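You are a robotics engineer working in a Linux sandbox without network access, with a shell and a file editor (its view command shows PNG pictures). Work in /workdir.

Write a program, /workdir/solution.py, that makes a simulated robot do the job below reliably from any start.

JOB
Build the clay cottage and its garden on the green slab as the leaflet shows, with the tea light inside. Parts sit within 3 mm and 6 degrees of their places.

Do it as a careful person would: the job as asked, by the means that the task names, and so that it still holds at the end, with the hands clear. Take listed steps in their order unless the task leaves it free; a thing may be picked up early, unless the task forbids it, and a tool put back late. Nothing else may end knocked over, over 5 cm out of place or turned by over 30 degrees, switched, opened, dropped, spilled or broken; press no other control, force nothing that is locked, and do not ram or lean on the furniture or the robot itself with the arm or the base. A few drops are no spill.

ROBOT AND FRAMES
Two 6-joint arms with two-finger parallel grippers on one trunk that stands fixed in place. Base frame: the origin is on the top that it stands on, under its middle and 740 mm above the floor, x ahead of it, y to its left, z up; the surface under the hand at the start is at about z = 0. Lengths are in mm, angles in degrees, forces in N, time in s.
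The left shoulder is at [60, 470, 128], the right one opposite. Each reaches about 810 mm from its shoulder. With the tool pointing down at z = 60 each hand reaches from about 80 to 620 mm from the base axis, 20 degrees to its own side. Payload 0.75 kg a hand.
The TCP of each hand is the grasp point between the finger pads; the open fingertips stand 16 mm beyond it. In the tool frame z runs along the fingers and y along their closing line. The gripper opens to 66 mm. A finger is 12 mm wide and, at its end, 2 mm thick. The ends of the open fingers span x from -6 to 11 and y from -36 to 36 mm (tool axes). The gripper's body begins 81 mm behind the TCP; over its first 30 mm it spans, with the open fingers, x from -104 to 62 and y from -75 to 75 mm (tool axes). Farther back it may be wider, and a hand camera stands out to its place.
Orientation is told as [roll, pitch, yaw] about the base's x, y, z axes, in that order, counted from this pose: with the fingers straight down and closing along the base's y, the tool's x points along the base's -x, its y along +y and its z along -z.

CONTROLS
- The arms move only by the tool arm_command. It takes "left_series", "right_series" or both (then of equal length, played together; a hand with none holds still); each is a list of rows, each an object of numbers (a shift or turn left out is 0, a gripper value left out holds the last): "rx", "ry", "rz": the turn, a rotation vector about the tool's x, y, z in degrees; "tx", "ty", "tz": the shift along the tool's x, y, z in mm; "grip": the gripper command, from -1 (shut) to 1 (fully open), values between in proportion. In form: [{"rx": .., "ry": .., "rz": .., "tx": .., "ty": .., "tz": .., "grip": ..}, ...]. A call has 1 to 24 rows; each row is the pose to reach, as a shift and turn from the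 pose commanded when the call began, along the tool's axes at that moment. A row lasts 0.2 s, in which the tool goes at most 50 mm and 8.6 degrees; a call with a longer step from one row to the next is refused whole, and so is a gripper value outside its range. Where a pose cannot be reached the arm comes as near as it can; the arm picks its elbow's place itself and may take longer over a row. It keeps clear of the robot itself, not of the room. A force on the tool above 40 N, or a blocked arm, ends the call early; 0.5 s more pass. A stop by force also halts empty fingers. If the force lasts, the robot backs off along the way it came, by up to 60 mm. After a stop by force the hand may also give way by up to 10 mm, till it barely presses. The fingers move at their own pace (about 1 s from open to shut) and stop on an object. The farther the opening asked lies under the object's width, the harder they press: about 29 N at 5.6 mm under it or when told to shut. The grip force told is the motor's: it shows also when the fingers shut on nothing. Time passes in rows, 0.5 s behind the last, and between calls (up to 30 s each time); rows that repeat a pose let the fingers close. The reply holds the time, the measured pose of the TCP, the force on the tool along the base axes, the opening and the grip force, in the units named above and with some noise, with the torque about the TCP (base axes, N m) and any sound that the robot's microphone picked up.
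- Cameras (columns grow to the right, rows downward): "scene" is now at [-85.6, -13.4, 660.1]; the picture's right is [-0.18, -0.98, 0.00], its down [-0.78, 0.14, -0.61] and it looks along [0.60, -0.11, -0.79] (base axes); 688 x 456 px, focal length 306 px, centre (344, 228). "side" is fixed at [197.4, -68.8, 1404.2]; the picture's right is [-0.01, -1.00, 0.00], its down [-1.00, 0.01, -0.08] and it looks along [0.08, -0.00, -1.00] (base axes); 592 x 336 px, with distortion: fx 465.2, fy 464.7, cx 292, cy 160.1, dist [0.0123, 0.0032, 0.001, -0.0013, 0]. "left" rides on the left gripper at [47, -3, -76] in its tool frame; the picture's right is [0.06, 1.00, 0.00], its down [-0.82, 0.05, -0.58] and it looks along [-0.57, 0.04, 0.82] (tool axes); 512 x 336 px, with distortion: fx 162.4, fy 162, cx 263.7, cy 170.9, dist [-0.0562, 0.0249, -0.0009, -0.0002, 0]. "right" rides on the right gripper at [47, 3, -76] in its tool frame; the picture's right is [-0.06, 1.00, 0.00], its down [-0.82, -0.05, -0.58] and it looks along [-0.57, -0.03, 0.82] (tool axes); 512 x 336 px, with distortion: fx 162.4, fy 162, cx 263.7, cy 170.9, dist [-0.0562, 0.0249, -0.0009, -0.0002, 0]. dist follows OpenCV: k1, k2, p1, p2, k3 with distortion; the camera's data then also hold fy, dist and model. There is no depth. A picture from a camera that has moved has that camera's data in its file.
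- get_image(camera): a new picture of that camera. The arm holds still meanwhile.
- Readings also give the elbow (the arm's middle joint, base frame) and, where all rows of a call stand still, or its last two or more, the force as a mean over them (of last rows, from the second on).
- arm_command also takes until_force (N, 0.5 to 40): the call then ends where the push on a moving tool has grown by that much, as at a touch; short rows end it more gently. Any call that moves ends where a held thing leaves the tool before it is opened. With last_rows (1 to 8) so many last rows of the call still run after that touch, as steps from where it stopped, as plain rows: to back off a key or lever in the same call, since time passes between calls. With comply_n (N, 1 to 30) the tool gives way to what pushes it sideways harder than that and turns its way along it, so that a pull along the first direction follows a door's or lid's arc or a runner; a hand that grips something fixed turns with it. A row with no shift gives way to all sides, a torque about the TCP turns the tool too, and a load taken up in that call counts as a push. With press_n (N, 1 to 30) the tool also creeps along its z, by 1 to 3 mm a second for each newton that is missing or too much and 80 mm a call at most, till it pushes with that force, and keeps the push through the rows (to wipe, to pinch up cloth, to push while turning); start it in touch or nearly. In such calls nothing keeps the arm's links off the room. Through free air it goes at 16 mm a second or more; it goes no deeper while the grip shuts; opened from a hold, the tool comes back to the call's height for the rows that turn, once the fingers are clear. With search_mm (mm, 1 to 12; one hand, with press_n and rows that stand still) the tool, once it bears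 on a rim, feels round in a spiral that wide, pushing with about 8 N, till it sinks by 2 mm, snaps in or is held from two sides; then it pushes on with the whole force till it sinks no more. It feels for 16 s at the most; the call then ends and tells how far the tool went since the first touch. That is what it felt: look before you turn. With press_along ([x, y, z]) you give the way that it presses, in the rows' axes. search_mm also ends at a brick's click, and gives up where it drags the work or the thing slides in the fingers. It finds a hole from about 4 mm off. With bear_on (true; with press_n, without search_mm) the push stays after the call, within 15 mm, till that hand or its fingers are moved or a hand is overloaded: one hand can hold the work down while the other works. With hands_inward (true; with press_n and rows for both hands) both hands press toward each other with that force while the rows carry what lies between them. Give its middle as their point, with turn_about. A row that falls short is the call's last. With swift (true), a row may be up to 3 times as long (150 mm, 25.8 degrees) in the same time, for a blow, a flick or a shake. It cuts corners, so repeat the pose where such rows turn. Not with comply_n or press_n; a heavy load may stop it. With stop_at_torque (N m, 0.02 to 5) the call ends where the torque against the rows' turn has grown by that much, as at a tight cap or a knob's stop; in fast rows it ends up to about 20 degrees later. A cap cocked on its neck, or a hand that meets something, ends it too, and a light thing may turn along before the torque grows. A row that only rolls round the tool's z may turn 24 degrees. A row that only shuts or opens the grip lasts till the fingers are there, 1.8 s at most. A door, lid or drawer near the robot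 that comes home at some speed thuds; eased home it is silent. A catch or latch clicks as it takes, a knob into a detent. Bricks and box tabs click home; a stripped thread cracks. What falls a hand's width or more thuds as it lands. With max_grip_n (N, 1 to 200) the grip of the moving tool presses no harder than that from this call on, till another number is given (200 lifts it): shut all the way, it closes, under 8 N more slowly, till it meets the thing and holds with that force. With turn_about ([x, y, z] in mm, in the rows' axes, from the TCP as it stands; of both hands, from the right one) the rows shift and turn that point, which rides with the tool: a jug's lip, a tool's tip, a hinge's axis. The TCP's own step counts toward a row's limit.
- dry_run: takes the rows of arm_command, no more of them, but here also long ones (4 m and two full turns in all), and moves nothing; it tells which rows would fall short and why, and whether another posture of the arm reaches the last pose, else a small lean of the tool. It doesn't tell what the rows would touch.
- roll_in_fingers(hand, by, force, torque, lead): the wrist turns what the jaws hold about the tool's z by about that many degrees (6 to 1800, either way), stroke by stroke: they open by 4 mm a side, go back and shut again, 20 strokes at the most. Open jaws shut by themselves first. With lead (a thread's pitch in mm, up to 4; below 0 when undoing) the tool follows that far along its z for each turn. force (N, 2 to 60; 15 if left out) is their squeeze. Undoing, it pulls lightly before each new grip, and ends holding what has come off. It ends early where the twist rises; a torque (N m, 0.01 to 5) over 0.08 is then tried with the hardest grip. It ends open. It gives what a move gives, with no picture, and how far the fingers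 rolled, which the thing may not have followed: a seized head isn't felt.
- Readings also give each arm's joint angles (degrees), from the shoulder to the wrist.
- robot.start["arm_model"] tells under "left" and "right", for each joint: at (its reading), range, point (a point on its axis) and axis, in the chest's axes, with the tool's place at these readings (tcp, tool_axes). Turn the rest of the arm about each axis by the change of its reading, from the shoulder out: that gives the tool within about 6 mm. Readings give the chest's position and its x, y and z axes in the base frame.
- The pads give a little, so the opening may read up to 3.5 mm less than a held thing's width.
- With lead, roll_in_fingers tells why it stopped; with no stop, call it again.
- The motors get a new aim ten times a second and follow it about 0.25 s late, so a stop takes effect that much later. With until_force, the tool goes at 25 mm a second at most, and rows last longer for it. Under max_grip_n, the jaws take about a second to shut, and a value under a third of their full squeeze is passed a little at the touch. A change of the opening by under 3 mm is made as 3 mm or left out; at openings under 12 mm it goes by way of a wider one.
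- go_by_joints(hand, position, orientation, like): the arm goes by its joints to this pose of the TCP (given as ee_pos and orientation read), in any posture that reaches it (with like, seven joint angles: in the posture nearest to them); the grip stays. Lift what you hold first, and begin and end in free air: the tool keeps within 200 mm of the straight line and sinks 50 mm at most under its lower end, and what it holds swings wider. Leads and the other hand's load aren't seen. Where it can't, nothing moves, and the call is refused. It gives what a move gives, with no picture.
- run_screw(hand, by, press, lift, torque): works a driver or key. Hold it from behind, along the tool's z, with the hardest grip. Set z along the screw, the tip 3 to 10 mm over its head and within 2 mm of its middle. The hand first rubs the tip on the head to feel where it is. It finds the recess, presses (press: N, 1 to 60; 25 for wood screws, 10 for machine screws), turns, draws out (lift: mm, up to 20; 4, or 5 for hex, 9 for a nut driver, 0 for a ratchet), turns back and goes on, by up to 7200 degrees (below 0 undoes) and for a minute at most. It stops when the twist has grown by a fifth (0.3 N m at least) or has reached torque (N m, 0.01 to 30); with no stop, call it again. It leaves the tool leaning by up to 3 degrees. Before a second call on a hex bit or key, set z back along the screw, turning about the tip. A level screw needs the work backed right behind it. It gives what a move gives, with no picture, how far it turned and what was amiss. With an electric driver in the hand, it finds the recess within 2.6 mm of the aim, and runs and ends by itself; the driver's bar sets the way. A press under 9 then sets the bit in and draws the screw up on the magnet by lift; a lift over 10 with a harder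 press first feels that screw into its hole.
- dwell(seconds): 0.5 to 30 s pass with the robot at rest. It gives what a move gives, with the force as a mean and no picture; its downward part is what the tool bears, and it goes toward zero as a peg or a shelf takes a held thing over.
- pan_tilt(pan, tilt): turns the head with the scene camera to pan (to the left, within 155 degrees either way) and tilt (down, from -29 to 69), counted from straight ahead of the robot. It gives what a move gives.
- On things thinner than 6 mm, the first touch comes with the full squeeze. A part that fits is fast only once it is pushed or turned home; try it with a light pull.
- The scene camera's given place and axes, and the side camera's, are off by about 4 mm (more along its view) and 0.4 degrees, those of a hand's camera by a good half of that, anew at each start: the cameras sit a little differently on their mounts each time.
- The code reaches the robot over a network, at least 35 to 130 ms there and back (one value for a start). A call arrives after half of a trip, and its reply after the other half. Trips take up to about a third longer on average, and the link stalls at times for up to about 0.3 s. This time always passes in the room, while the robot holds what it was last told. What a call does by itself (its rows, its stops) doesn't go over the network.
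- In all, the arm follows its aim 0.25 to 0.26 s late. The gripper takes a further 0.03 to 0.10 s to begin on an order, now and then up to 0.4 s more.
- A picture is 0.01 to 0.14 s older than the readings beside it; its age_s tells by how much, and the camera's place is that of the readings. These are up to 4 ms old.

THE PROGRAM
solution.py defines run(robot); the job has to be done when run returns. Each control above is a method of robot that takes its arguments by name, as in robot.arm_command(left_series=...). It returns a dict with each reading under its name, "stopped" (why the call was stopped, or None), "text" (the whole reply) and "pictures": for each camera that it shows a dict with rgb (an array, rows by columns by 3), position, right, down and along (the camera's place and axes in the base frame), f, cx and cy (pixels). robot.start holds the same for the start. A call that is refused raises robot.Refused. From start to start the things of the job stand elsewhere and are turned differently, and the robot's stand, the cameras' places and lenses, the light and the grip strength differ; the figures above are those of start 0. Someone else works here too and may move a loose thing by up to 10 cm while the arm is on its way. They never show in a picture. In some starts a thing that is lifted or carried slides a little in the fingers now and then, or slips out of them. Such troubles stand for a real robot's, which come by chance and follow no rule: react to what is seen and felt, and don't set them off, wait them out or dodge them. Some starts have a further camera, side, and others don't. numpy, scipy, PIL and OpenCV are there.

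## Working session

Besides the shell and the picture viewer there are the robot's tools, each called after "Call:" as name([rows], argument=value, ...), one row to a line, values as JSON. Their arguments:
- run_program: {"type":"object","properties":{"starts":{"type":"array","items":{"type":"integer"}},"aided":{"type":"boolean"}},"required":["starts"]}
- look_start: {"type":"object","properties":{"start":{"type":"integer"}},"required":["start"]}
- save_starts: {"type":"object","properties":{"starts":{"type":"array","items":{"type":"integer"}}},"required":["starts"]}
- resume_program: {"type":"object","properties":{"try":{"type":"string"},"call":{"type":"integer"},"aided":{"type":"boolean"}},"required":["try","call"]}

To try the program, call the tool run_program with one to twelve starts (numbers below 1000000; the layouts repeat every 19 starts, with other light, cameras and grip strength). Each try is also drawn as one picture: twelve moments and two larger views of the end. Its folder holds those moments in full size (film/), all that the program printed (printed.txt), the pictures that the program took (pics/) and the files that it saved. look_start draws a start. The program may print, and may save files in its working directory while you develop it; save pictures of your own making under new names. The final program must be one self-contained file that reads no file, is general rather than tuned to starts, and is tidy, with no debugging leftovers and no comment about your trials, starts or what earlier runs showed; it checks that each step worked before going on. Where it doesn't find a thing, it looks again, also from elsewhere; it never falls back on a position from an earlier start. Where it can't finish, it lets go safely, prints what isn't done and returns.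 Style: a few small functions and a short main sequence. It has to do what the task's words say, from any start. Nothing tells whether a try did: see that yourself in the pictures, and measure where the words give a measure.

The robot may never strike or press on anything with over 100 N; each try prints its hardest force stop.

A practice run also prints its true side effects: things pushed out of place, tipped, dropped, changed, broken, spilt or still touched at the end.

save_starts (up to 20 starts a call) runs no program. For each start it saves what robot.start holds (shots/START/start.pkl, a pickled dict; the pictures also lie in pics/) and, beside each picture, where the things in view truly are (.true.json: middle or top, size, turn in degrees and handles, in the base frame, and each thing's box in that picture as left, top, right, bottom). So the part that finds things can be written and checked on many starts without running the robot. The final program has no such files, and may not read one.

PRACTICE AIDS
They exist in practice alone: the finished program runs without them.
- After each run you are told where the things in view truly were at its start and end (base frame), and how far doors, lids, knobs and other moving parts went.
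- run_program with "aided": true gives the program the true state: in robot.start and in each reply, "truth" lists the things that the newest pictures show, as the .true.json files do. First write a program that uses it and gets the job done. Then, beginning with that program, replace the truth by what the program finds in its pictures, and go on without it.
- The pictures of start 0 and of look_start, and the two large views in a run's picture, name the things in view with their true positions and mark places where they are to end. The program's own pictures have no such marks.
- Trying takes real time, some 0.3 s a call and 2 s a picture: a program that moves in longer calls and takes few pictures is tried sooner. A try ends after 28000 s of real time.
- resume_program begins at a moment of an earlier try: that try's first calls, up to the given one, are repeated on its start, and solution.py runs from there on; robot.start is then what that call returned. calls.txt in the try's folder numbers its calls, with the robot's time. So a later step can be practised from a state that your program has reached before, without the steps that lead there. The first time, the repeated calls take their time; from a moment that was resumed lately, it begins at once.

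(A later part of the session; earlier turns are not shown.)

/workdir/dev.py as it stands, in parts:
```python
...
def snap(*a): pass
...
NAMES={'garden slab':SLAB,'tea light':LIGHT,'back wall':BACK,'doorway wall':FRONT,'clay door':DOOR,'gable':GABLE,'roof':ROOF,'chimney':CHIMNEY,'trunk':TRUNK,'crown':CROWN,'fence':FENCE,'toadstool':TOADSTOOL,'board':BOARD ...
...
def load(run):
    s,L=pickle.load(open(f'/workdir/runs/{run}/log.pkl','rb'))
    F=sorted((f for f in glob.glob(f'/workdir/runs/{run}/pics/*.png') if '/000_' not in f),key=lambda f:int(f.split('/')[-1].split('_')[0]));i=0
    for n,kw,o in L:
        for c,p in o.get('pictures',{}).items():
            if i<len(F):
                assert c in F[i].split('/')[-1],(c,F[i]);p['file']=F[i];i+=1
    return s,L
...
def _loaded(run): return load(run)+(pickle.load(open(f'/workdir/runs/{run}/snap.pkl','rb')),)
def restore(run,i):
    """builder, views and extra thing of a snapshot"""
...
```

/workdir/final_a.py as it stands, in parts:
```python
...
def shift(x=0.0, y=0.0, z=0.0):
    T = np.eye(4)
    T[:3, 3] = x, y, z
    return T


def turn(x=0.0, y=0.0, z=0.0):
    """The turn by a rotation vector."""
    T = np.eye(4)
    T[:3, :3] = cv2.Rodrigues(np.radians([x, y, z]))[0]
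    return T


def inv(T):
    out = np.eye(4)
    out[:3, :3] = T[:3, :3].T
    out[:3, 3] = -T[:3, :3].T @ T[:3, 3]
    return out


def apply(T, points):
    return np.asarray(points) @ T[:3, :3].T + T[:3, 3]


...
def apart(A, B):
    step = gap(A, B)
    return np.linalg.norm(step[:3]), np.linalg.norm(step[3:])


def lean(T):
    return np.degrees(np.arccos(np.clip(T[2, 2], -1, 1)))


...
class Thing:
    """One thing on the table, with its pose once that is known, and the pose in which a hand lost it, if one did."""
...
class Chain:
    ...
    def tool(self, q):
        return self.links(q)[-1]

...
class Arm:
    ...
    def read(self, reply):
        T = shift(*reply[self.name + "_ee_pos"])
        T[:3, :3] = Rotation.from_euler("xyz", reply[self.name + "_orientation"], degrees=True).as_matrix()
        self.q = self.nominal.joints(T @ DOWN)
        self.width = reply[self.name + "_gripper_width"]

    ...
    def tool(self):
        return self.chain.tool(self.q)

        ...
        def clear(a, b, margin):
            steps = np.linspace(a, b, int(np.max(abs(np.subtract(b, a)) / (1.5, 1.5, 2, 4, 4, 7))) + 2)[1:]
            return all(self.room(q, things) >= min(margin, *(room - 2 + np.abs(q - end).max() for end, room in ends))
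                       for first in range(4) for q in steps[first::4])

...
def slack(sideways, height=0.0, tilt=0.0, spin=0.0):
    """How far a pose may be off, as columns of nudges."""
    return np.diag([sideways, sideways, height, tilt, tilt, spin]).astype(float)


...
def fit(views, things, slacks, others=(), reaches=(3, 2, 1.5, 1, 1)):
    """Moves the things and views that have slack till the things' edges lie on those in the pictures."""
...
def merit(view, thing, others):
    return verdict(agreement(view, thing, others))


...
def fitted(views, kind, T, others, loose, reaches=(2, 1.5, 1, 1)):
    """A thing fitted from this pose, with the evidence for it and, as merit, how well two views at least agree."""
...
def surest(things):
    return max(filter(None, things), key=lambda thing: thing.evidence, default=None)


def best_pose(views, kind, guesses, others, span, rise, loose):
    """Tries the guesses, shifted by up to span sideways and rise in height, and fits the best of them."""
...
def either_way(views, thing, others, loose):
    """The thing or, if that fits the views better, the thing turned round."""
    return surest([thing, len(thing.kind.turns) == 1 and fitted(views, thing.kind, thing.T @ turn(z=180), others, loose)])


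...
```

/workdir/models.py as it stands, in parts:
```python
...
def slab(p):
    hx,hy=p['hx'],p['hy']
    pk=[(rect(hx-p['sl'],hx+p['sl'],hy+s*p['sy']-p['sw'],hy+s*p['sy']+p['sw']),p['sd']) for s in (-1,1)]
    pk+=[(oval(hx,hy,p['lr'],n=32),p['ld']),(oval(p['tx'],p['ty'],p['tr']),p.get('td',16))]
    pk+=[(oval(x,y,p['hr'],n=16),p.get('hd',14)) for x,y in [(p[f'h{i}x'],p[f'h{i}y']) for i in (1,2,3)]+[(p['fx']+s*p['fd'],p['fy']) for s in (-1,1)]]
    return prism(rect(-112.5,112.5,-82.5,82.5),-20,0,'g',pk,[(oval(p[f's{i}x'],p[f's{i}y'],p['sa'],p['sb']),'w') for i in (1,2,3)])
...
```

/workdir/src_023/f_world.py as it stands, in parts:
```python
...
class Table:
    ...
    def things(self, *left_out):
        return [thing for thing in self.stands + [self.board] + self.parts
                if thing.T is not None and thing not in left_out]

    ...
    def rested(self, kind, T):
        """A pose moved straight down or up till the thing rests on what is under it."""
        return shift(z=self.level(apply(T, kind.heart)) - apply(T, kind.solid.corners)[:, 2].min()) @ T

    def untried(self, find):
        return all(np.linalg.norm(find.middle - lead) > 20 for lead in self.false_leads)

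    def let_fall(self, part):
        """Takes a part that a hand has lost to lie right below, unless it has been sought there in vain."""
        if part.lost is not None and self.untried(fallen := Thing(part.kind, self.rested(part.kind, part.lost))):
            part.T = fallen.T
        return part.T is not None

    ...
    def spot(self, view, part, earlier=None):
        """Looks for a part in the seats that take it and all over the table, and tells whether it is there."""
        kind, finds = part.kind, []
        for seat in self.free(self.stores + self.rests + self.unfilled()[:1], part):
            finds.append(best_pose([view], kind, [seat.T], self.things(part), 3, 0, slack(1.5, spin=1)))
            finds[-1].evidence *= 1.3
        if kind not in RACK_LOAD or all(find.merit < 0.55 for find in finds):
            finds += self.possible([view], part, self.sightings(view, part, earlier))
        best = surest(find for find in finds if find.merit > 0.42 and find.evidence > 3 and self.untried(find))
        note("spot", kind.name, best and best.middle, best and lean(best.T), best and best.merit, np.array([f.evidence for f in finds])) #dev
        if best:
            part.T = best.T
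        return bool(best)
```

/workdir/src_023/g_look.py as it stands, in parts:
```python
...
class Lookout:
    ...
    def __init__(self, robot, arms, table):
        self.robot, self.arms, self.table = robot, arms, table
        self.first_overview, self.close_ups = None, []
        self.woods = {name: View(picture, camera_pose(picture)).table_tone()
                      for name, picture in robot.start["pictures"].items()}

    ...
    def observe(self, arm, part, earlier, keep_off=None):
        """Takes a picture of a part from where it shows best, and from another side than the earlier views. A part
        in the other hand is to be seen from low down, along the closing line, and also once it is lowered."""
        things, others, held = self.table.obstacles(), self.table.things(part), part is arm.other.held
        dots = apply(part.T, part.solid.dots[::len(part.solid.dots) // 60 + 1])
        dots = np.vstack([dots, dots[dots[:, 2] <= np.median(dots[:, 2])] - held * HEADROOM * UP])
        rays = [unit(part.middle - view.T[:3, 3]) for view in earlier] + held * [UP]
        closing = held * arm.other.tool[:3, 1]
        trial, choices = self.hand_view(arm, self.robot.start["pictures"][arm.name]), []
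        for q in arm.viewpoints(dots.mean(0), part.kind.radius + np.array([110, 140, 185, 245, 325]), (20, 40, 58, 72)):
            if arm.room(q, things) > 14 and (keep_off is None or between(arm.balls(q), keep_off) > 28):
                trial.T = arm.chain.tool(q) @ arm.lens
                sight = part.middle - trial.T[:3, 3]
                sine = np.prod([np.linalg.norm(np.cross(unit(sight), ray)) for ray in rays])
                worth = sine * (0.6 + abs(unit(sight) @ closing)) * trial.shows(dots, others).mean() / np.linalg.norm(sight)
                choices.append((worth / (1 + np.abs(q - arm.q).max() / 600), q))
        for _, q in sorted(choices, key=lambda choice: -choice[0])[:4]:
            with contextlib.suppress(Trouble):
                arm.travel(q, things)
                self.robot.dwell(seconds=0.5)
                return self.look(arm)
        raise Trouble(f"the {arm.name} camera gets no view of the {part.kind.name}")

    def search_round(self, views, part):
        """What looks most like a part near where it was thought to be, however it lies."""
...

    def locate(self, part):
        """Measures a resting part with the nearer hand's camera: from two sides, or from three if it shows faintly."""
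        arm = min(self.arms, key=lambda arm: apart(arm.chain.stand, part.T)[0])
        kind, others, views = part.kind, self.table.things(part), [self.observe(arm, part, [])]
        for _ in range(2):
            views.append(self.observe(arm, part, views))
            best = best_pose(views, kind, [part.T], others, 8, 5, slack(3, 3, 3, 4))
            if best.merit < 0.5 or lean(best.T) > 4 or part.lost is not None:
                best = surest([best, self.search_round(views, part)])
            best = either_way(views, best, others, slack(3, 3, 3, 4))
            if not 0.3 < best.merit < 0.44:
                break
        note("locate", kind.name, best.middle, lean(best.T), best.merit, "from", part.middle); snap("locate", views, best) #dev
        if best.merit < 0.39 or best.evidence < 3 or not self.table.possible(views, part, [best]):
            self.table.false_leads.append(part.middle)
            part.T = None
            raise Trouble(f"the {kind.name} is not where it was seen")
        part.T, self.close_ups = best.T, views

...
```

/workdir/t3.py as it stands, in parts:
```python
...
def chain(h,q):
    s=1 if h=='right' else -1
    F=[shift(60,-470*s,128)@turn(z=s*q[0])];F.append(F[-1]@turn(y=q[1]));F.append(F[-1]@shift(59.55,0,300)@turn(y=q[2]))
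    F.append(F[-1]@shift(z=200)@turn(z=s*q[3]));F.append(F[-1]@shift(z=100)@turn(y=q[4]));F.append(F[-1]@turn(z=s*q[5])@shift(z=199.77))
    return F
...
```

```bash
cd /workdir && python - <<'E'
def sub(p,old,new):
    s=open(p).read();assert s.count(old)==1,(p,old);open(p,'w').write(s.replace(old,new))
f='src/f_world.py'
sub(f,'''    def untried(self, find):
        return all(np.linalg.norm(find.middle - lead) > 20 for lead in self.false_leads)
''','''    def credit(self, find):
        """How far a find is still trusted, from 0 to 1, after the closer looks there that have shown nothing."""
        return 0.3 ** sum(np.linalg.norm(find.middle - lead) < 20 for lead in self.false_leads)
''')
sub(f,"self.untried(fallen := Thing(part.kind, self.rested(part.kind, part.lost))):","self.credit(fallen := Thing(part.kind, self.rested(part.kind, part.lost))) == 1:")
sub(f,'''        best = surest(find for find in finds if find.merit > 0.42 and find.evidence > 3 and self.untried(find))
''','''        for find in finds:
            find.evidence *= self.credit(find)
        best = surest(find for find in finds if find.merit > 0.42 and find.evidence > 3)
''')
g='src/g_look.py'
sub(g,'''    def locate(self, part):
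        """Measures a resting part with the nearer hand's camera: from two sides, or from three if it shows faintly."""
        arm = min(self.arms, key=lambda arm: apart(arm.chain.stand, part.T)[0])
        kind, others, views = part.kind, self.table.things(part), [self.observe(arm, part, [])]
        for _ in range(2):
            views.append(self.observe(arm, part, views))
            best = best_pose(views, kind, [part.T], others, 8, 5, slack(3, 3, 3, 4))
            if best.merit < 0.5 or lean(best.T) > 4 or part.lost is not None:
                best = surest([best, self.search_round(views, part)])
            best = either_way(views, best, others, slack(3, 3, 3, 4))
            if not 0.3 < best.merit < 0.44:
                break
''','''    def reconcile(self, views, part, find):
        """Corrects the poses of views by the stands, if they then agree plainly better on a part that they show."""
        table, poses = self.table, [view.T for view in views]
        fit(views, table.stands, dict.fromkeys(views, slack(2, 2, 1, 1)), table.things(part) + [find], (5, 3, 2, 1.5, 1))
        better = best_pose(views, part.kind, [find.T, part.T], table.things(part), 5, 4, slack(3, 3, 3, 4))
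        note("reconcile", find.merit, better.merit, find.evidence, better.evidence) #dev
        if better.merit > max(0.48, find.merit + 0.08):
            return better
        for view, T in zip(views, poses):
            view.T = T
        return find

    def make_out(self, views, part):
        """What the views show of a part, in its expected pose or else near it."""
        others, loose = self.table.things(part), slack(3, 3, 3, 4)
        best = best_pose(views, part.kind, [part.T], others, 8, 5, loose)
        if best.merit < 0.5 or lean(best.T) > 4 or part.lost is not None:
            best = surest([best, self.search_round(views, part)])
        if best.merit < 0.55:
            best = self.reconcile(views, part, best)
        return either_way(views, best, others, loose)

    def locate(self, part):
        """Measures a resting part with the nearer hand's camera: from two sides, or from three if that leaves doubt."""
        arm = min(self.arms, key=lambda arm: apart(arm.chain.stand, part.T)[0])
        kind, views = part.kind, [self.observe(arm, part, [])]
        for _ in range(2):
            views.append(self.observe(arm, part, views))
            best = self.make_out(views, part)
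            if best.merit > 0.46:
                break
''')
sub(g,'''                choices.append((worth / (1 + np.abs(q - arm.q).max() / 600), q))
''','''                choices.append((worth * self.random.uniform(trust, 1) / (1 + np.abs(q - arm.q).max() / 600), q))
''')
sub(g,'''        closing = held * arm.other.tool[:3, 1]
''','''        closing, trust = held * arm.other.tool[:3, 1], self.table.credit(part)
''')
sub(g,'''        self.first_overview, self.close_ups = None, []
''','''        self.first_overview, self.close_ups, self.random = None, [], np.random.default_rng(0)
''')
sub(g,'''        in the other hand is to be seen from low down, along the closing line, and also once it is lowered."""
''','''        in the other hand is to be seen from low down, along the closing line, and also once it is lowered. Where a
        look has failed before, the choice is varied."""
''')
E
grep -n untried src/*.py
cat > t61.py <<'E'
from dev import *
import dev
last={}
def note(*a):
    if a[0]=='reconcile': last['r']=a[1:]
dev.note=note
for r in sys.argv[1:]:
    r=r.split('/')[-1];S=pickle.load(open(f'runs/{r}/snap.pkl','rb'))
    for i,s in enumerate(S):
        if s['tag']!='locate': continue
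        B,V,x=restore(r,i)
        part=min((p for p in B.table.parts if p.kind is x.kind and p.T is not None),key=lambda p:np.linalg.norm(p.middle-x.middle))
        f=fitted(V,x.kind,x.T,B.table.things(part),slack(3,3,3,4))
        if f.merit>=0.55: continue
        last.clear();b=B.lookout.reconcile(V,part,f)
        tr=[t for t in (V[-1].truth or []) if any(n in t['name'] and k is x.kind for n,k in NAMES.items())]
        sl=[t for t in dev._loaded(r)[0].get('truth',[]) if 'garden slab' in t['name']]
        e=''
        if tr and sl:
            M=shift(*sl[0]['centre'])@turn(z=sl[0]['yaw'])@shift(z=10)@inv(B.table.slab.T)
            c=min((np.array(t['centre']) for t in tr),key=lambda c:np.linalg.norm(c-x.middle));e='%s %s'%((apply(M,f.middle)-c).round(1),(apply(M,b.middle)-c).round(1))
        print(r,i,x.kind.name,len(V),np.round(last['r'],2),'TAKEN' if b is not f else '',e,round(lean(f.T)),round(lean(b.T)),flush=True)
    dev._loaded.cache_clear()
E
time ./par.sh t61.py 024_start173 025_start173 runs/022_start* runs/021_start* 2>&1 | cut -c1-200
```

```text
025_start173 20 back wall 2 [  0.46   0.58 100.4  203.19] TAKEN [ 2.9 -0.9 -1. ] [ 0.1 -0.1  0.1] 3 0
024_start173 20 back wall 2 [  0.29   0.59  84.92 204.14] TAKEN  1 0
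024_start173 22 back wall 2 [ 0.29  0.3  18.09 25.61]   34 34
022_start135 4 tea light 2 [  0.28   0.31 -25.76 -23.25]  [ 15.8 -10.9  -9.2] [ 15.8 -10.9  -9.2] 139 139
024_start173 24 back wall 3 [ 0.3   0.31 17.83 12.02]   64 64
022_start135 22 back wall 2 [  0.51   0.63 169.86 236.52] TAKEN [ 2.2  0.1 -0.1] [ 0.3 -0.2 -0.2] 2 0
022_start135 60 roof 2 [  0.49   0.5  265.2  264.05]  [ 0.2 -0.1  0.2] [ 0.2 -0.1  0.2] 0 0
022_start135 69 chimney 2 [ 0.47  0.46 45.98 43.07]  [0.7 0.1 0.3] [0.7 0.1 0.3] 2 2
022_start136 58 roof 2 [  0.51   0.49 292.58 273.38]  [0.4 0.5 0.2] [0.4 0.5 0.2] 0 0
022_start135 96 fence 2 [  0.51   0.51 162.68 160.92]  [-0.3  0.2 -0.4] [-0.3  0.2 -0.4] 0 0
022_start136 74 chimney 2 [ 0.55  0.55 91.61 92.08]  [1.3 0.5 0.1] [1.3 0.5 0.1] 0 0
022_start139 28 doorway wall 2 [  0.54   0.55 227.68 229.74]  [-0.9 -0.   0.2] [-0.9 -0.   0.2] 0 0
022_start137 68 roof 2 [  0.51   0.51 296.59 290.12]  [ 2.4 -1.3  0.1] [ 2.4 -1.3  0.1] 0 0
022_start139 58 roof 2 [  0.5    0.5  282.41 272.38]  [ 0.7 -0.3  0.2] [ 0.7 -0.3  0.2] 0 0
022_start142 31 doorway wall 2 [  0.55   0.56 207.23 208.86]  [-0.8 -0.9  0.1] [-0.8 -0.9  0.1] 0 0
022_start142 61 roof 2 [  0.51   0.49 285.19 276.36]  [ 0.4 -0.4 -0.3] [ 0.4 -0.4 -0.3] 0 0
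022_start142 72 chimney 2 [ 0.54  0.55 82.75 84.72]  [-0.3 -0.9 -0.3] [-0.3 -0.9 -0.3] 1 1
022_start144 58 roof 3 [  0.55   0.52 321.5  414.45]  [ 0.2 -0.4  0. ] [ 0.2 -0.4  0. ] 0 0
022_start146 58 roof 2 [  0.49   0.49 277.31 279.69]  [-0.1 -0.3  0.4] [-0.1 -0.3  0.4] 0 0
022_start149 58 roof 2 [  0.49   0.49 267.81 270.48]  [ 0.3  0.1 -0.1] [ 0.3  0.1 -0.1] 0 0
022_start149 92 fence 2 [  0.53   0.57 191.57 226.97]  [ 0.1  0.  -0.5] [ 0.1  0.  -0.5] 0 0
022_start150 58 roof 2 [  0.5    0.49 278.23 266.81]  [-0.6  0.2 -0.2] [-0.6  0.2 -0.2] 0 0
022_start151 28 doorway wall 2 [  0.52   0.54 182.28 211.1 ]  [ 0.1  0.2 -0.3] [ 0.1  0.2 -0.3] 1 1
022_start150 67 chimney 3 [ 0.42  0.41 53.11 45.8 ]  [-1.4  0.3 -0.4] [-1.4  0.3 -0.4] 90 90
022_start151 59 roof 2 [  0.49   0.5  281.09 286.75]  [ 0.7 -0.  -0.1] [ 0.7 -0.  -0.1] 0 0
022_start151 117 toadstool 3 [ 0.34  0.77 -5.47 50.27] TAKEN [-0.6  6.6  4.8] [ 0.3 -0.3  0.5] 63 2
021_start114 57 roof 2 [  0.52   0.52 300.91 293.23]  [-0.2  0.3  0.1] [-0.2  0.3  0.1] 0 0
021_start115 58 roof 2 [  0.51   0.49 286.52 267.19]  [-0.4  0.1  0.3] [-0.4  0.1  0.3] 0 0
021_start115 69 chimney 2 [ 0.53  0.53 82.66 82.98]  [-0.2 -0.   0.3] [-0.2 -0.   0.3] 0 0
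021_start119 28 doorway wall 2 [  0.49   0.5  172.18 174.02]  [-0.6 -0.6  0.5] [-0.6 -0.6  0.5] 0 0
021_start120 33 doorway wall 2 [  0.5    0.5  168.33 172.49]  [-0.4 -0.2 -0.7] [-0.4 -0.2 -0.7] 0 0
021_start119 58 roof 2 [  0.54   0.52 302.26 295.57]  [-0.4 -0.3 -0.3] [-0.4 -0.3 -0.3] 0 0
021_start119 61 roof 2 [  0.54   0.52 312.98 299.57]  [ 0.1 -0.8 -0.4] [ 0.1 -0.8 -0.4] 0 0
021_start120 63 roof 2 [  0.5    0.5  262.88 260.32]  [-0.3  0.1  0.3] [-0.3  0.1  0.3] 0 0
021_start120 73 chimney 2 [  0.28   0.29 -25.62 -25.42]  [70.6 85.2  9.5] [70.6 85.2  9.5] 12 12
021_start119 96 fence 2 [  0.43   0.56 135.12 199.8 ] TAKEN [-0.8 -0.6 -0. ] [-0.1 -0.2  0. ] 1 1
021_start120 75 chimney 2 [ 0.52  0.52 71.47 68.25]  [-0.3 -0.2  0.5] [-0.3 -0.2  0.5] 90 90
021_start119 120 toadstool 2 [ 0.54  0.75 49.56 72.94] TAKEN [-0.5  1.   0. ] [ 0.2 -0.2  0.8] 2 0
021_start121 28 doorway wall 2 [  0.51   0.52 206.8  215.26]  [-0.  -0.  -0.4] [-0.  -0.  -0.4] 0 0
021_start121 58 roof 2 [  0.48   0.48 264.91 262.29]  [0.3 0.  0.5] [0.3 0.  0.5] 0 0
021_start122 58 roof 2 [  0.51   0.5  259.43 258.91]  [ 0.1 -0.2  0. ] [ 0.1 -0.2  0. ] 0 0
021_start122 61 roof 2 [  0.49   0.49 250.56 248.87]  [-0.3 -0.3  0.1] [-0.3 -0.3  0.1] 0 0
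021_start122 71 chimney 2 [ 0.46  0.47 65.98 64.55]  [0.1 0.1 0.5] [0.1 0.1 0.5] 1 1
021_start124 58 roof 2 [  0.53   0.51 297.18 293.2 ]  [ 1.2  0.6 -0.2] [ 1.2  0.6 -0.2] 0 0
021_start126 31 doorway wall 2 [  0.53   0.53 208.76 210.64]  [ 1.2 -0.2  0.1] [ 1.2 -0.2  0.1] 0 0
021_start126 61 roof 2 [ 0.16  0.16 55.9  46.55]  [38.4 38.   1.6] [38.4 38.   1.6] 0 0
021_start128 59 roof 2 [  0.5    0.51 282.12 277.81]  [-0.8  0.   0.1] [-0.8  0.   0.1] 0 0
021_start126 63 roof 2 [  0.51   0.51 304.11 304.68]  [-1.9 -0.9  0.6] [-1.9 -0.9  0.6] 0 0
021_start129 58 roof 2 [  0.47   0.47 225.58 222.56]  [0.9 0.7 0.2] [0.9 0.7 0.2] 0 0
021_start129 69 chimney 2 [ 0.38  0.3  24.67 10.41]  [ 0.  -0.7  0.7] [ 0.  -0.7  0.7] 91 91
021_start129 71 chimney 2 [  0.26   0.26 -42.21 -47.64]  [-37.4 133.9  26.1] [-37.4 133.9  26.1] 99 99
021_start129 73 chimney 2 [ 0.2   0.35 -6.59 28.4 ]  [3.  4.1 3.1] [3.  4.1 3.1] 90 90
021_start129 75 chimney 2 [0.45 0.45 0.   0.  ]  [-92.  478.5  29. ] [-92.  478.5  29. ] 90 90
021_start129 85 trunk 2 [ 0.54  0.55 34.62 34.97]  [ 3.5  0.8 -0.1] [ 3.5  0.8 -0.1] 0 0
021_start129 103 fence 2 [  0.42   0.44 121.76 129.47]  [ 0.9 -0.2 -0.6] [ 0.9 -0.2 -0.6] 1 1
real	0m53.996s
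user	1m33.604s
sys	0m6.528s
```

```bash
cd /workdir && python - <<'E'
def sub(p,old,new):
    s=open(p).read();assert s.count(old)==1,(p,old);open(p,'w').write(s.replace(old,new))
g='src/g_look.py'
sub(g,"        if better.merit > max(0.48, find.merit + 0.08):\n","        if better.merit > max(0.44, find.merit + 0.06) and better.evidence > max(10, find.evidence):\n")
sub(g,"            if best.merit > 0.46:\n","            if best.merit > 0.46 or max(merit(view, best, self.table.things(part)) for view in views) < 0.35:\n")
E
sed -i "s/round(lean(f.T)),round(lean(b.T))/np.round([merit(v,b,B.table.things(part)) for v in V],2)/; s/f.merit>=0.55/f.merit>=0.47/" t61.py;  ./par.sh t61.py 024_start173 025_start173 runs/022_start* runs/021_start* runs/023_start* 2>&1 | cut -c1-200
python - <<'E'
import cv2,glob,numpy as np
F=sorted(glob.glob('/workdir/runs/024_start175/pics/*scene.png'),key=lambda f:int(f.split('/')[-1].split('_')[0]))
print(len(F))
ims=[cv2.resize(cv2.imread(f)[90:220,330:500],None,fx=3,fy=3,interpolation=cv2.INTER_CUBIC) for f in F[8:14]]
cv2.imwrite('/workdir/v/m.png',np.vstack([np.hstack(ims[:3]),np.hstack(ims[3:])]))
E
```

```text
024_start173 20 back wall 2 [  0.29   0.59  84.92 204.14] TAKEN  [0.74 0.59]
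025_start173 20 back wall 2 [  0.46   0.58 100.4  203.19] TAKEN [ 2.9 -0.9 -1. ] [ 0.1 -0.1  0.1] [0.74 0.58]
024_start173 22 back wall 2 [ 0.29  0.3  18.09 25.61]   [0.56 0.29]
022_start135 4 tea light 2 [  0.28   0.31 -25.76 -23.25]  [ 15.8 -10.9  -9.2] [ 15.8 -10.9  -9.2] [0.28 0.41]
024_start173 24 back wall 3 [ 0.3   0.31 17.83 12.02]   [0.3  0.22 0.7 ]
022_start150 67 chimney 3 [ 0.42  0.41 53.11 45.8 ]  [-1.4  0.3 -0.4] [-1.4  0.3 -0.4] [0.42 0.7  0.37]
022_start151 117 toadstool 3 [ 0.34  0.77 -5.47 50.27] TAKEN [-0.6  6.6  4.8] [ 0.3 -0.3  0.5] [0.67 0.82 0.77]
021_start120 73 chimney 2 [  0.28   0.29 -25.62 -25.42]  [70.6 85.2  9.5] [70.6 85.2  9.5] [0.28 0.39]
021_start119 96 fence 2 [  0.43   0.56 135.12 199.8 ] TAKEN [-0.8 -0.6 -0. ] [-0.1 -0.2  0. ] [0.72 0.56]
021_start122 71 chimney 2 [ 0.46  0.47 65.98 64.55]  [0.1 0.1 0.5] [0.1 0.1 0.5] [0.46 0.75]
021_start126 61 roof 2 [ 0.16  0.16 55.9  46.55]  [38.4 38.   1.6] [38.4 38.   1.6] [0.7  0.16]
021_start129 58 roof 2 [  0.47   0.47 225.58 222.56]  [0.9 0.7 0.2] [0.9 0.7 0.2] [0.72 0.47]
021_start129 69 chimney 2 [ 0.38  0.3  24.67 10.41]  [ 0.  -0.7  0.7] [ 0.  -0.7  0.7] [0.38 0.54]
021_start129 71 chimney 2 [  0.26   0.26 -42.21 -47.64]  [-37.4 133.9  26.1] [-37.4 133.9  26.1] [0.26 0.31]
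021_start129 73 chimney 2 [ 0.2   0.35 -6.59 28.4 ]  [3.  4.1 3.1] [3.  4.1 3.1] [0.52 0.2 ]
021_start129 75 chimney 2 [0.45 0.45 0.   0.  ]  [-92.  478.5  29. ] [-92.  478.5  29. ] [0.45 0.45]
023_start152 7 back wall 2 [  0.29   0.32 -13.93  -6.18]  [-6.2  1.5 -9.3] [-6.2  1.5 -9.3] [0.58 0.29]
023_start152 9 back wall 2 [  0.28   0.29 -37.89 -36.44]  [-27.9  -4.8  27.9] [-27.9  -4.8  27.9] [0.41 0.28]
021_start129 103 fence 2 [  0.42   0.44 121.76 129.47]  [ 0.9 -0.2 -0.6] [ 0.9 -0.2 -0.6] [0.66 0.42]
023_start152 11 back wall 3 [  0.35   0.33 -69.97 -65.27]  [-74.8  -1.   72.9] [-74.8  -1.   72.9] [0.38 0.35 0.29]
023_start152 13 back wall 2 [  0.25   0.3  -56.7  146.83]  [ -21.1 -175.6   56.9] [ -21.1 -175.6   56.9] [0.42 0.25]
023_start152 15 back wall 2 [   0.21    0.2  -109.07  -57.14]  [-349.1 -727.1   -1.1] [-349.1 -727.1   -1.1] [0.21 0.34]
023_start152 17 back wall 2 [  0.26   0.29 -68.06 -79.88]  [-446.1 -565.1    2.6] [-446.1 -565.1    2.6] [0.4  0.26]
023_start152 19 back wall 2 [   0.23    0.23 -107.05 -107.7 ]  [-432.7 -569.    11. ] [-432.7 -569.    11. ] [0.24 0.23]
023_start155 20 back wall 3 [  0.44   0.59  71.96 220.46] TAKEN [-147.6 -215.1   -1.5] [-147.2 -214.5   -8.6] [0.69 0.56 0.59]
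023_start152 21 back wall 2 [   0.22    0.22 -110.5  -105.39]  [-455.1 -280.1   -4.9] [-455.1 -280.1   -4.9] [0.22 0.32]
023_start152 23 back wall 3 [ 0.38  0.36 21.83 11.46]  [-154.7 -532.3   31.7] [-154.7 -532.3   31.7] [0.38 0.61 0.27]
023_start152 25 back wall 2 [  0.29   0.27 -43.02 -45.39]  [-141.2 -593.1    4.1] [-141.2 -593.1    4.1] [0.29 0.32]
023_start156 18 doorway wall 2 [ 0.19  0.2   7.72 13.65]  [110.5 -80.5  25. ] [110.5 -80.5  25. ] [0.69 0.19]
023_start152 27 back wall 2 [  0.23   0.23 -12.13 -14.31]  [ -42.9 -745.3  -14.2] [ -42.9 -745.3  -14.2] [0.59 0.23]
023_start156 23 doorway wall 2 [  0.28   0.71  47.52 378.4 ] TAKEN [-2.4 -0.1  4.6] [-1.1  0.2  0.4] [0.76 0.71]
023_start156 25 doorway wall 3 [   0.25    0.26 -122.27 -105.24]  [-125.2   31.    12.9] [-125.2   31.    12.9] [0.4  0.22 0.25]
023_start157 7 back wall 2 [  0.29   0.3  -43.99 -41.78]  [-26.3  -0.8  19.2] [-26.3  -0.8  19.2] [0.29 0.45]
023_start157 9 back wall 2 [  0.28   0.28 -77.14 -75.18]  [-280.8 -522.9   39.3] [-280.8 -522.9   39.3] [0.28 0.35]
023_start157 11 back wall 2 [ 0.26  0.25 46.2  43.73]  [-125.5 -529.9   35.4] [-125.5 -529.9   35.4] [0.65 0.26]
023_start160 33 gable 2 [ 0.29  0.29 31.78 32.01]  [ 182.3 -103.1  -15. ] [ 182.3 -103.1  -15. ] [0.7  0.29]
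023_start157 13 back wall 2 [ 0.26  0.24 25.08  8.04]  [-168.2 -625.7   20.9] [-168.2 -625.7   20.9] [0.26 0.62]
023_start157 15 back wall 2 [  0.29   0.29 -46.31 -44.76]  [-22.4   0.1  12. ] [-22.4   0.1  12. ] [0.34 0.29]
023_start157 17 back wall 2 [  0.24   0.27 -26.96   0.84]  [-212.9 -613.2   30.8] [-212.9 -613.2   30.8] [0.24 0.52]
023_start157 19 back wall 2 [  0.28   0.27 -25.34 -61.  ]  [-27.5  -2.6  20.7] [-27.5  -2.6  20.7] [0.28 0.5 ]
023_start157 21 back wall 2 [  0.23   0.26 -82.99 -32.48]  [-403.8 -501.3   41.8] [-403.8 -501.3   41.8] [0.23 0.46]
023_start164 20 doorway wall 2 [  0.23   0.22 -76.87  -1.39]  [110.2 -72.7  21.6] [110.2 -72.7  21.6] [0.47 0.23]
023_start157 23 back wall 2 [  0.3    0.31   9.19 -51.1 ]  [-179.8 -612.9   31.3] [-179.8 -612.9   31.3] [0.3  0.53]
023_start157 25 back wall 2 [ 0.46  0.47 25.46 28.53]  [  21.7 -157.8   -7.3] [  21.7 -157.8   -7.3] [0.48 0.46]
023_start157 28 back wall 3 [ 0.25  0.29  3.77 27.78]  [  20.8 -157.1  -18.9] [  20.8 -157.1  -18.9] [0.67 0.2  0.25]
023_start157 33 doorway wall 2 [ 0.29  0.28 69.35 69.39]  [155.8 -65.4  -1.2] [155.8 -65.4  -1.2] [0.29 0.67]
19
```

View /workdir/v/m.png

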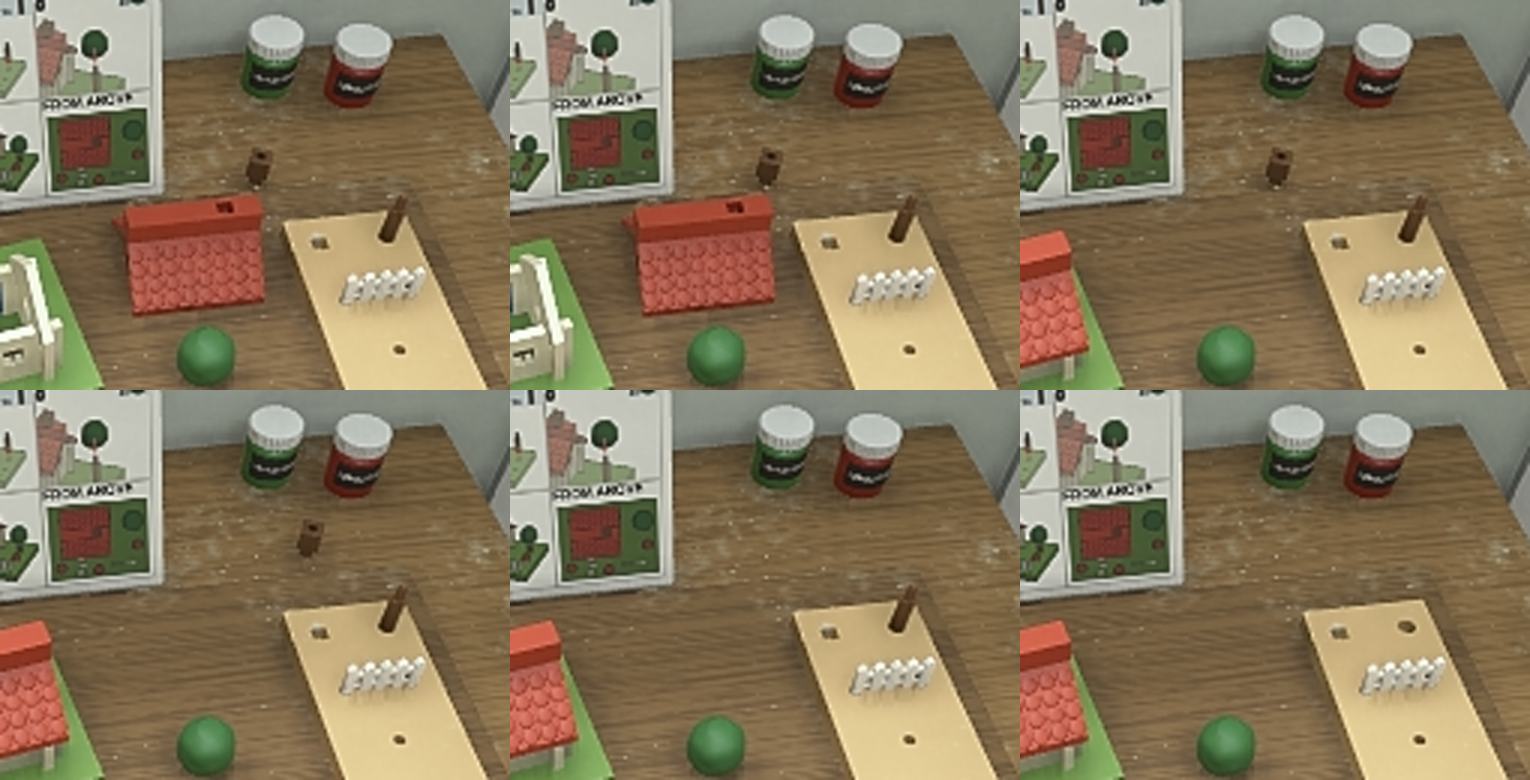

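```bash
cd /workdir && sed -i 's/for view in views) < 0.35:/for view in views) < 0.45:/' src/g_look.py && ./mk.sh && sed -n '/def locate/,/def recheck/p' src/g_look.py
```

```text
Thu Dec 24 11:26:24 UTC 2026
    def locate(self, part):
        """Measures a resting part with the nearer hand's camera: from two sides, or from three if that leaves doubt."""
        arm = min(self.arms, key=lambda arm: apart(arm.chain.stand, part.T)[0])
        kind, views = part.kind, [self.observe(arm, part, [])]
        for _ in range(2):
            views.append(self.observe(arm, part, views))
            best = self.make_out(views, part)
            if best.merit > 0.46 or max(merit(view, best, self.table.things(part)) for view in views) < 0.45:
                break
        note("locate", kind.name, best.middle, lean(best.T), best.merit, "from", part.middle); snap("locate", views, best) #dev
        if best.merit < 0.39 or best.evidence < 3 or not self.table.possible(views, part, [best]):
            self.table.false_leads.append(part.middle)
            part.T = None
            raise Trouble(f"the {kind.name} is not where it was seen")
        part.T, self.close_ups = best.T, views

    def recheck(self, arm, part):
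```

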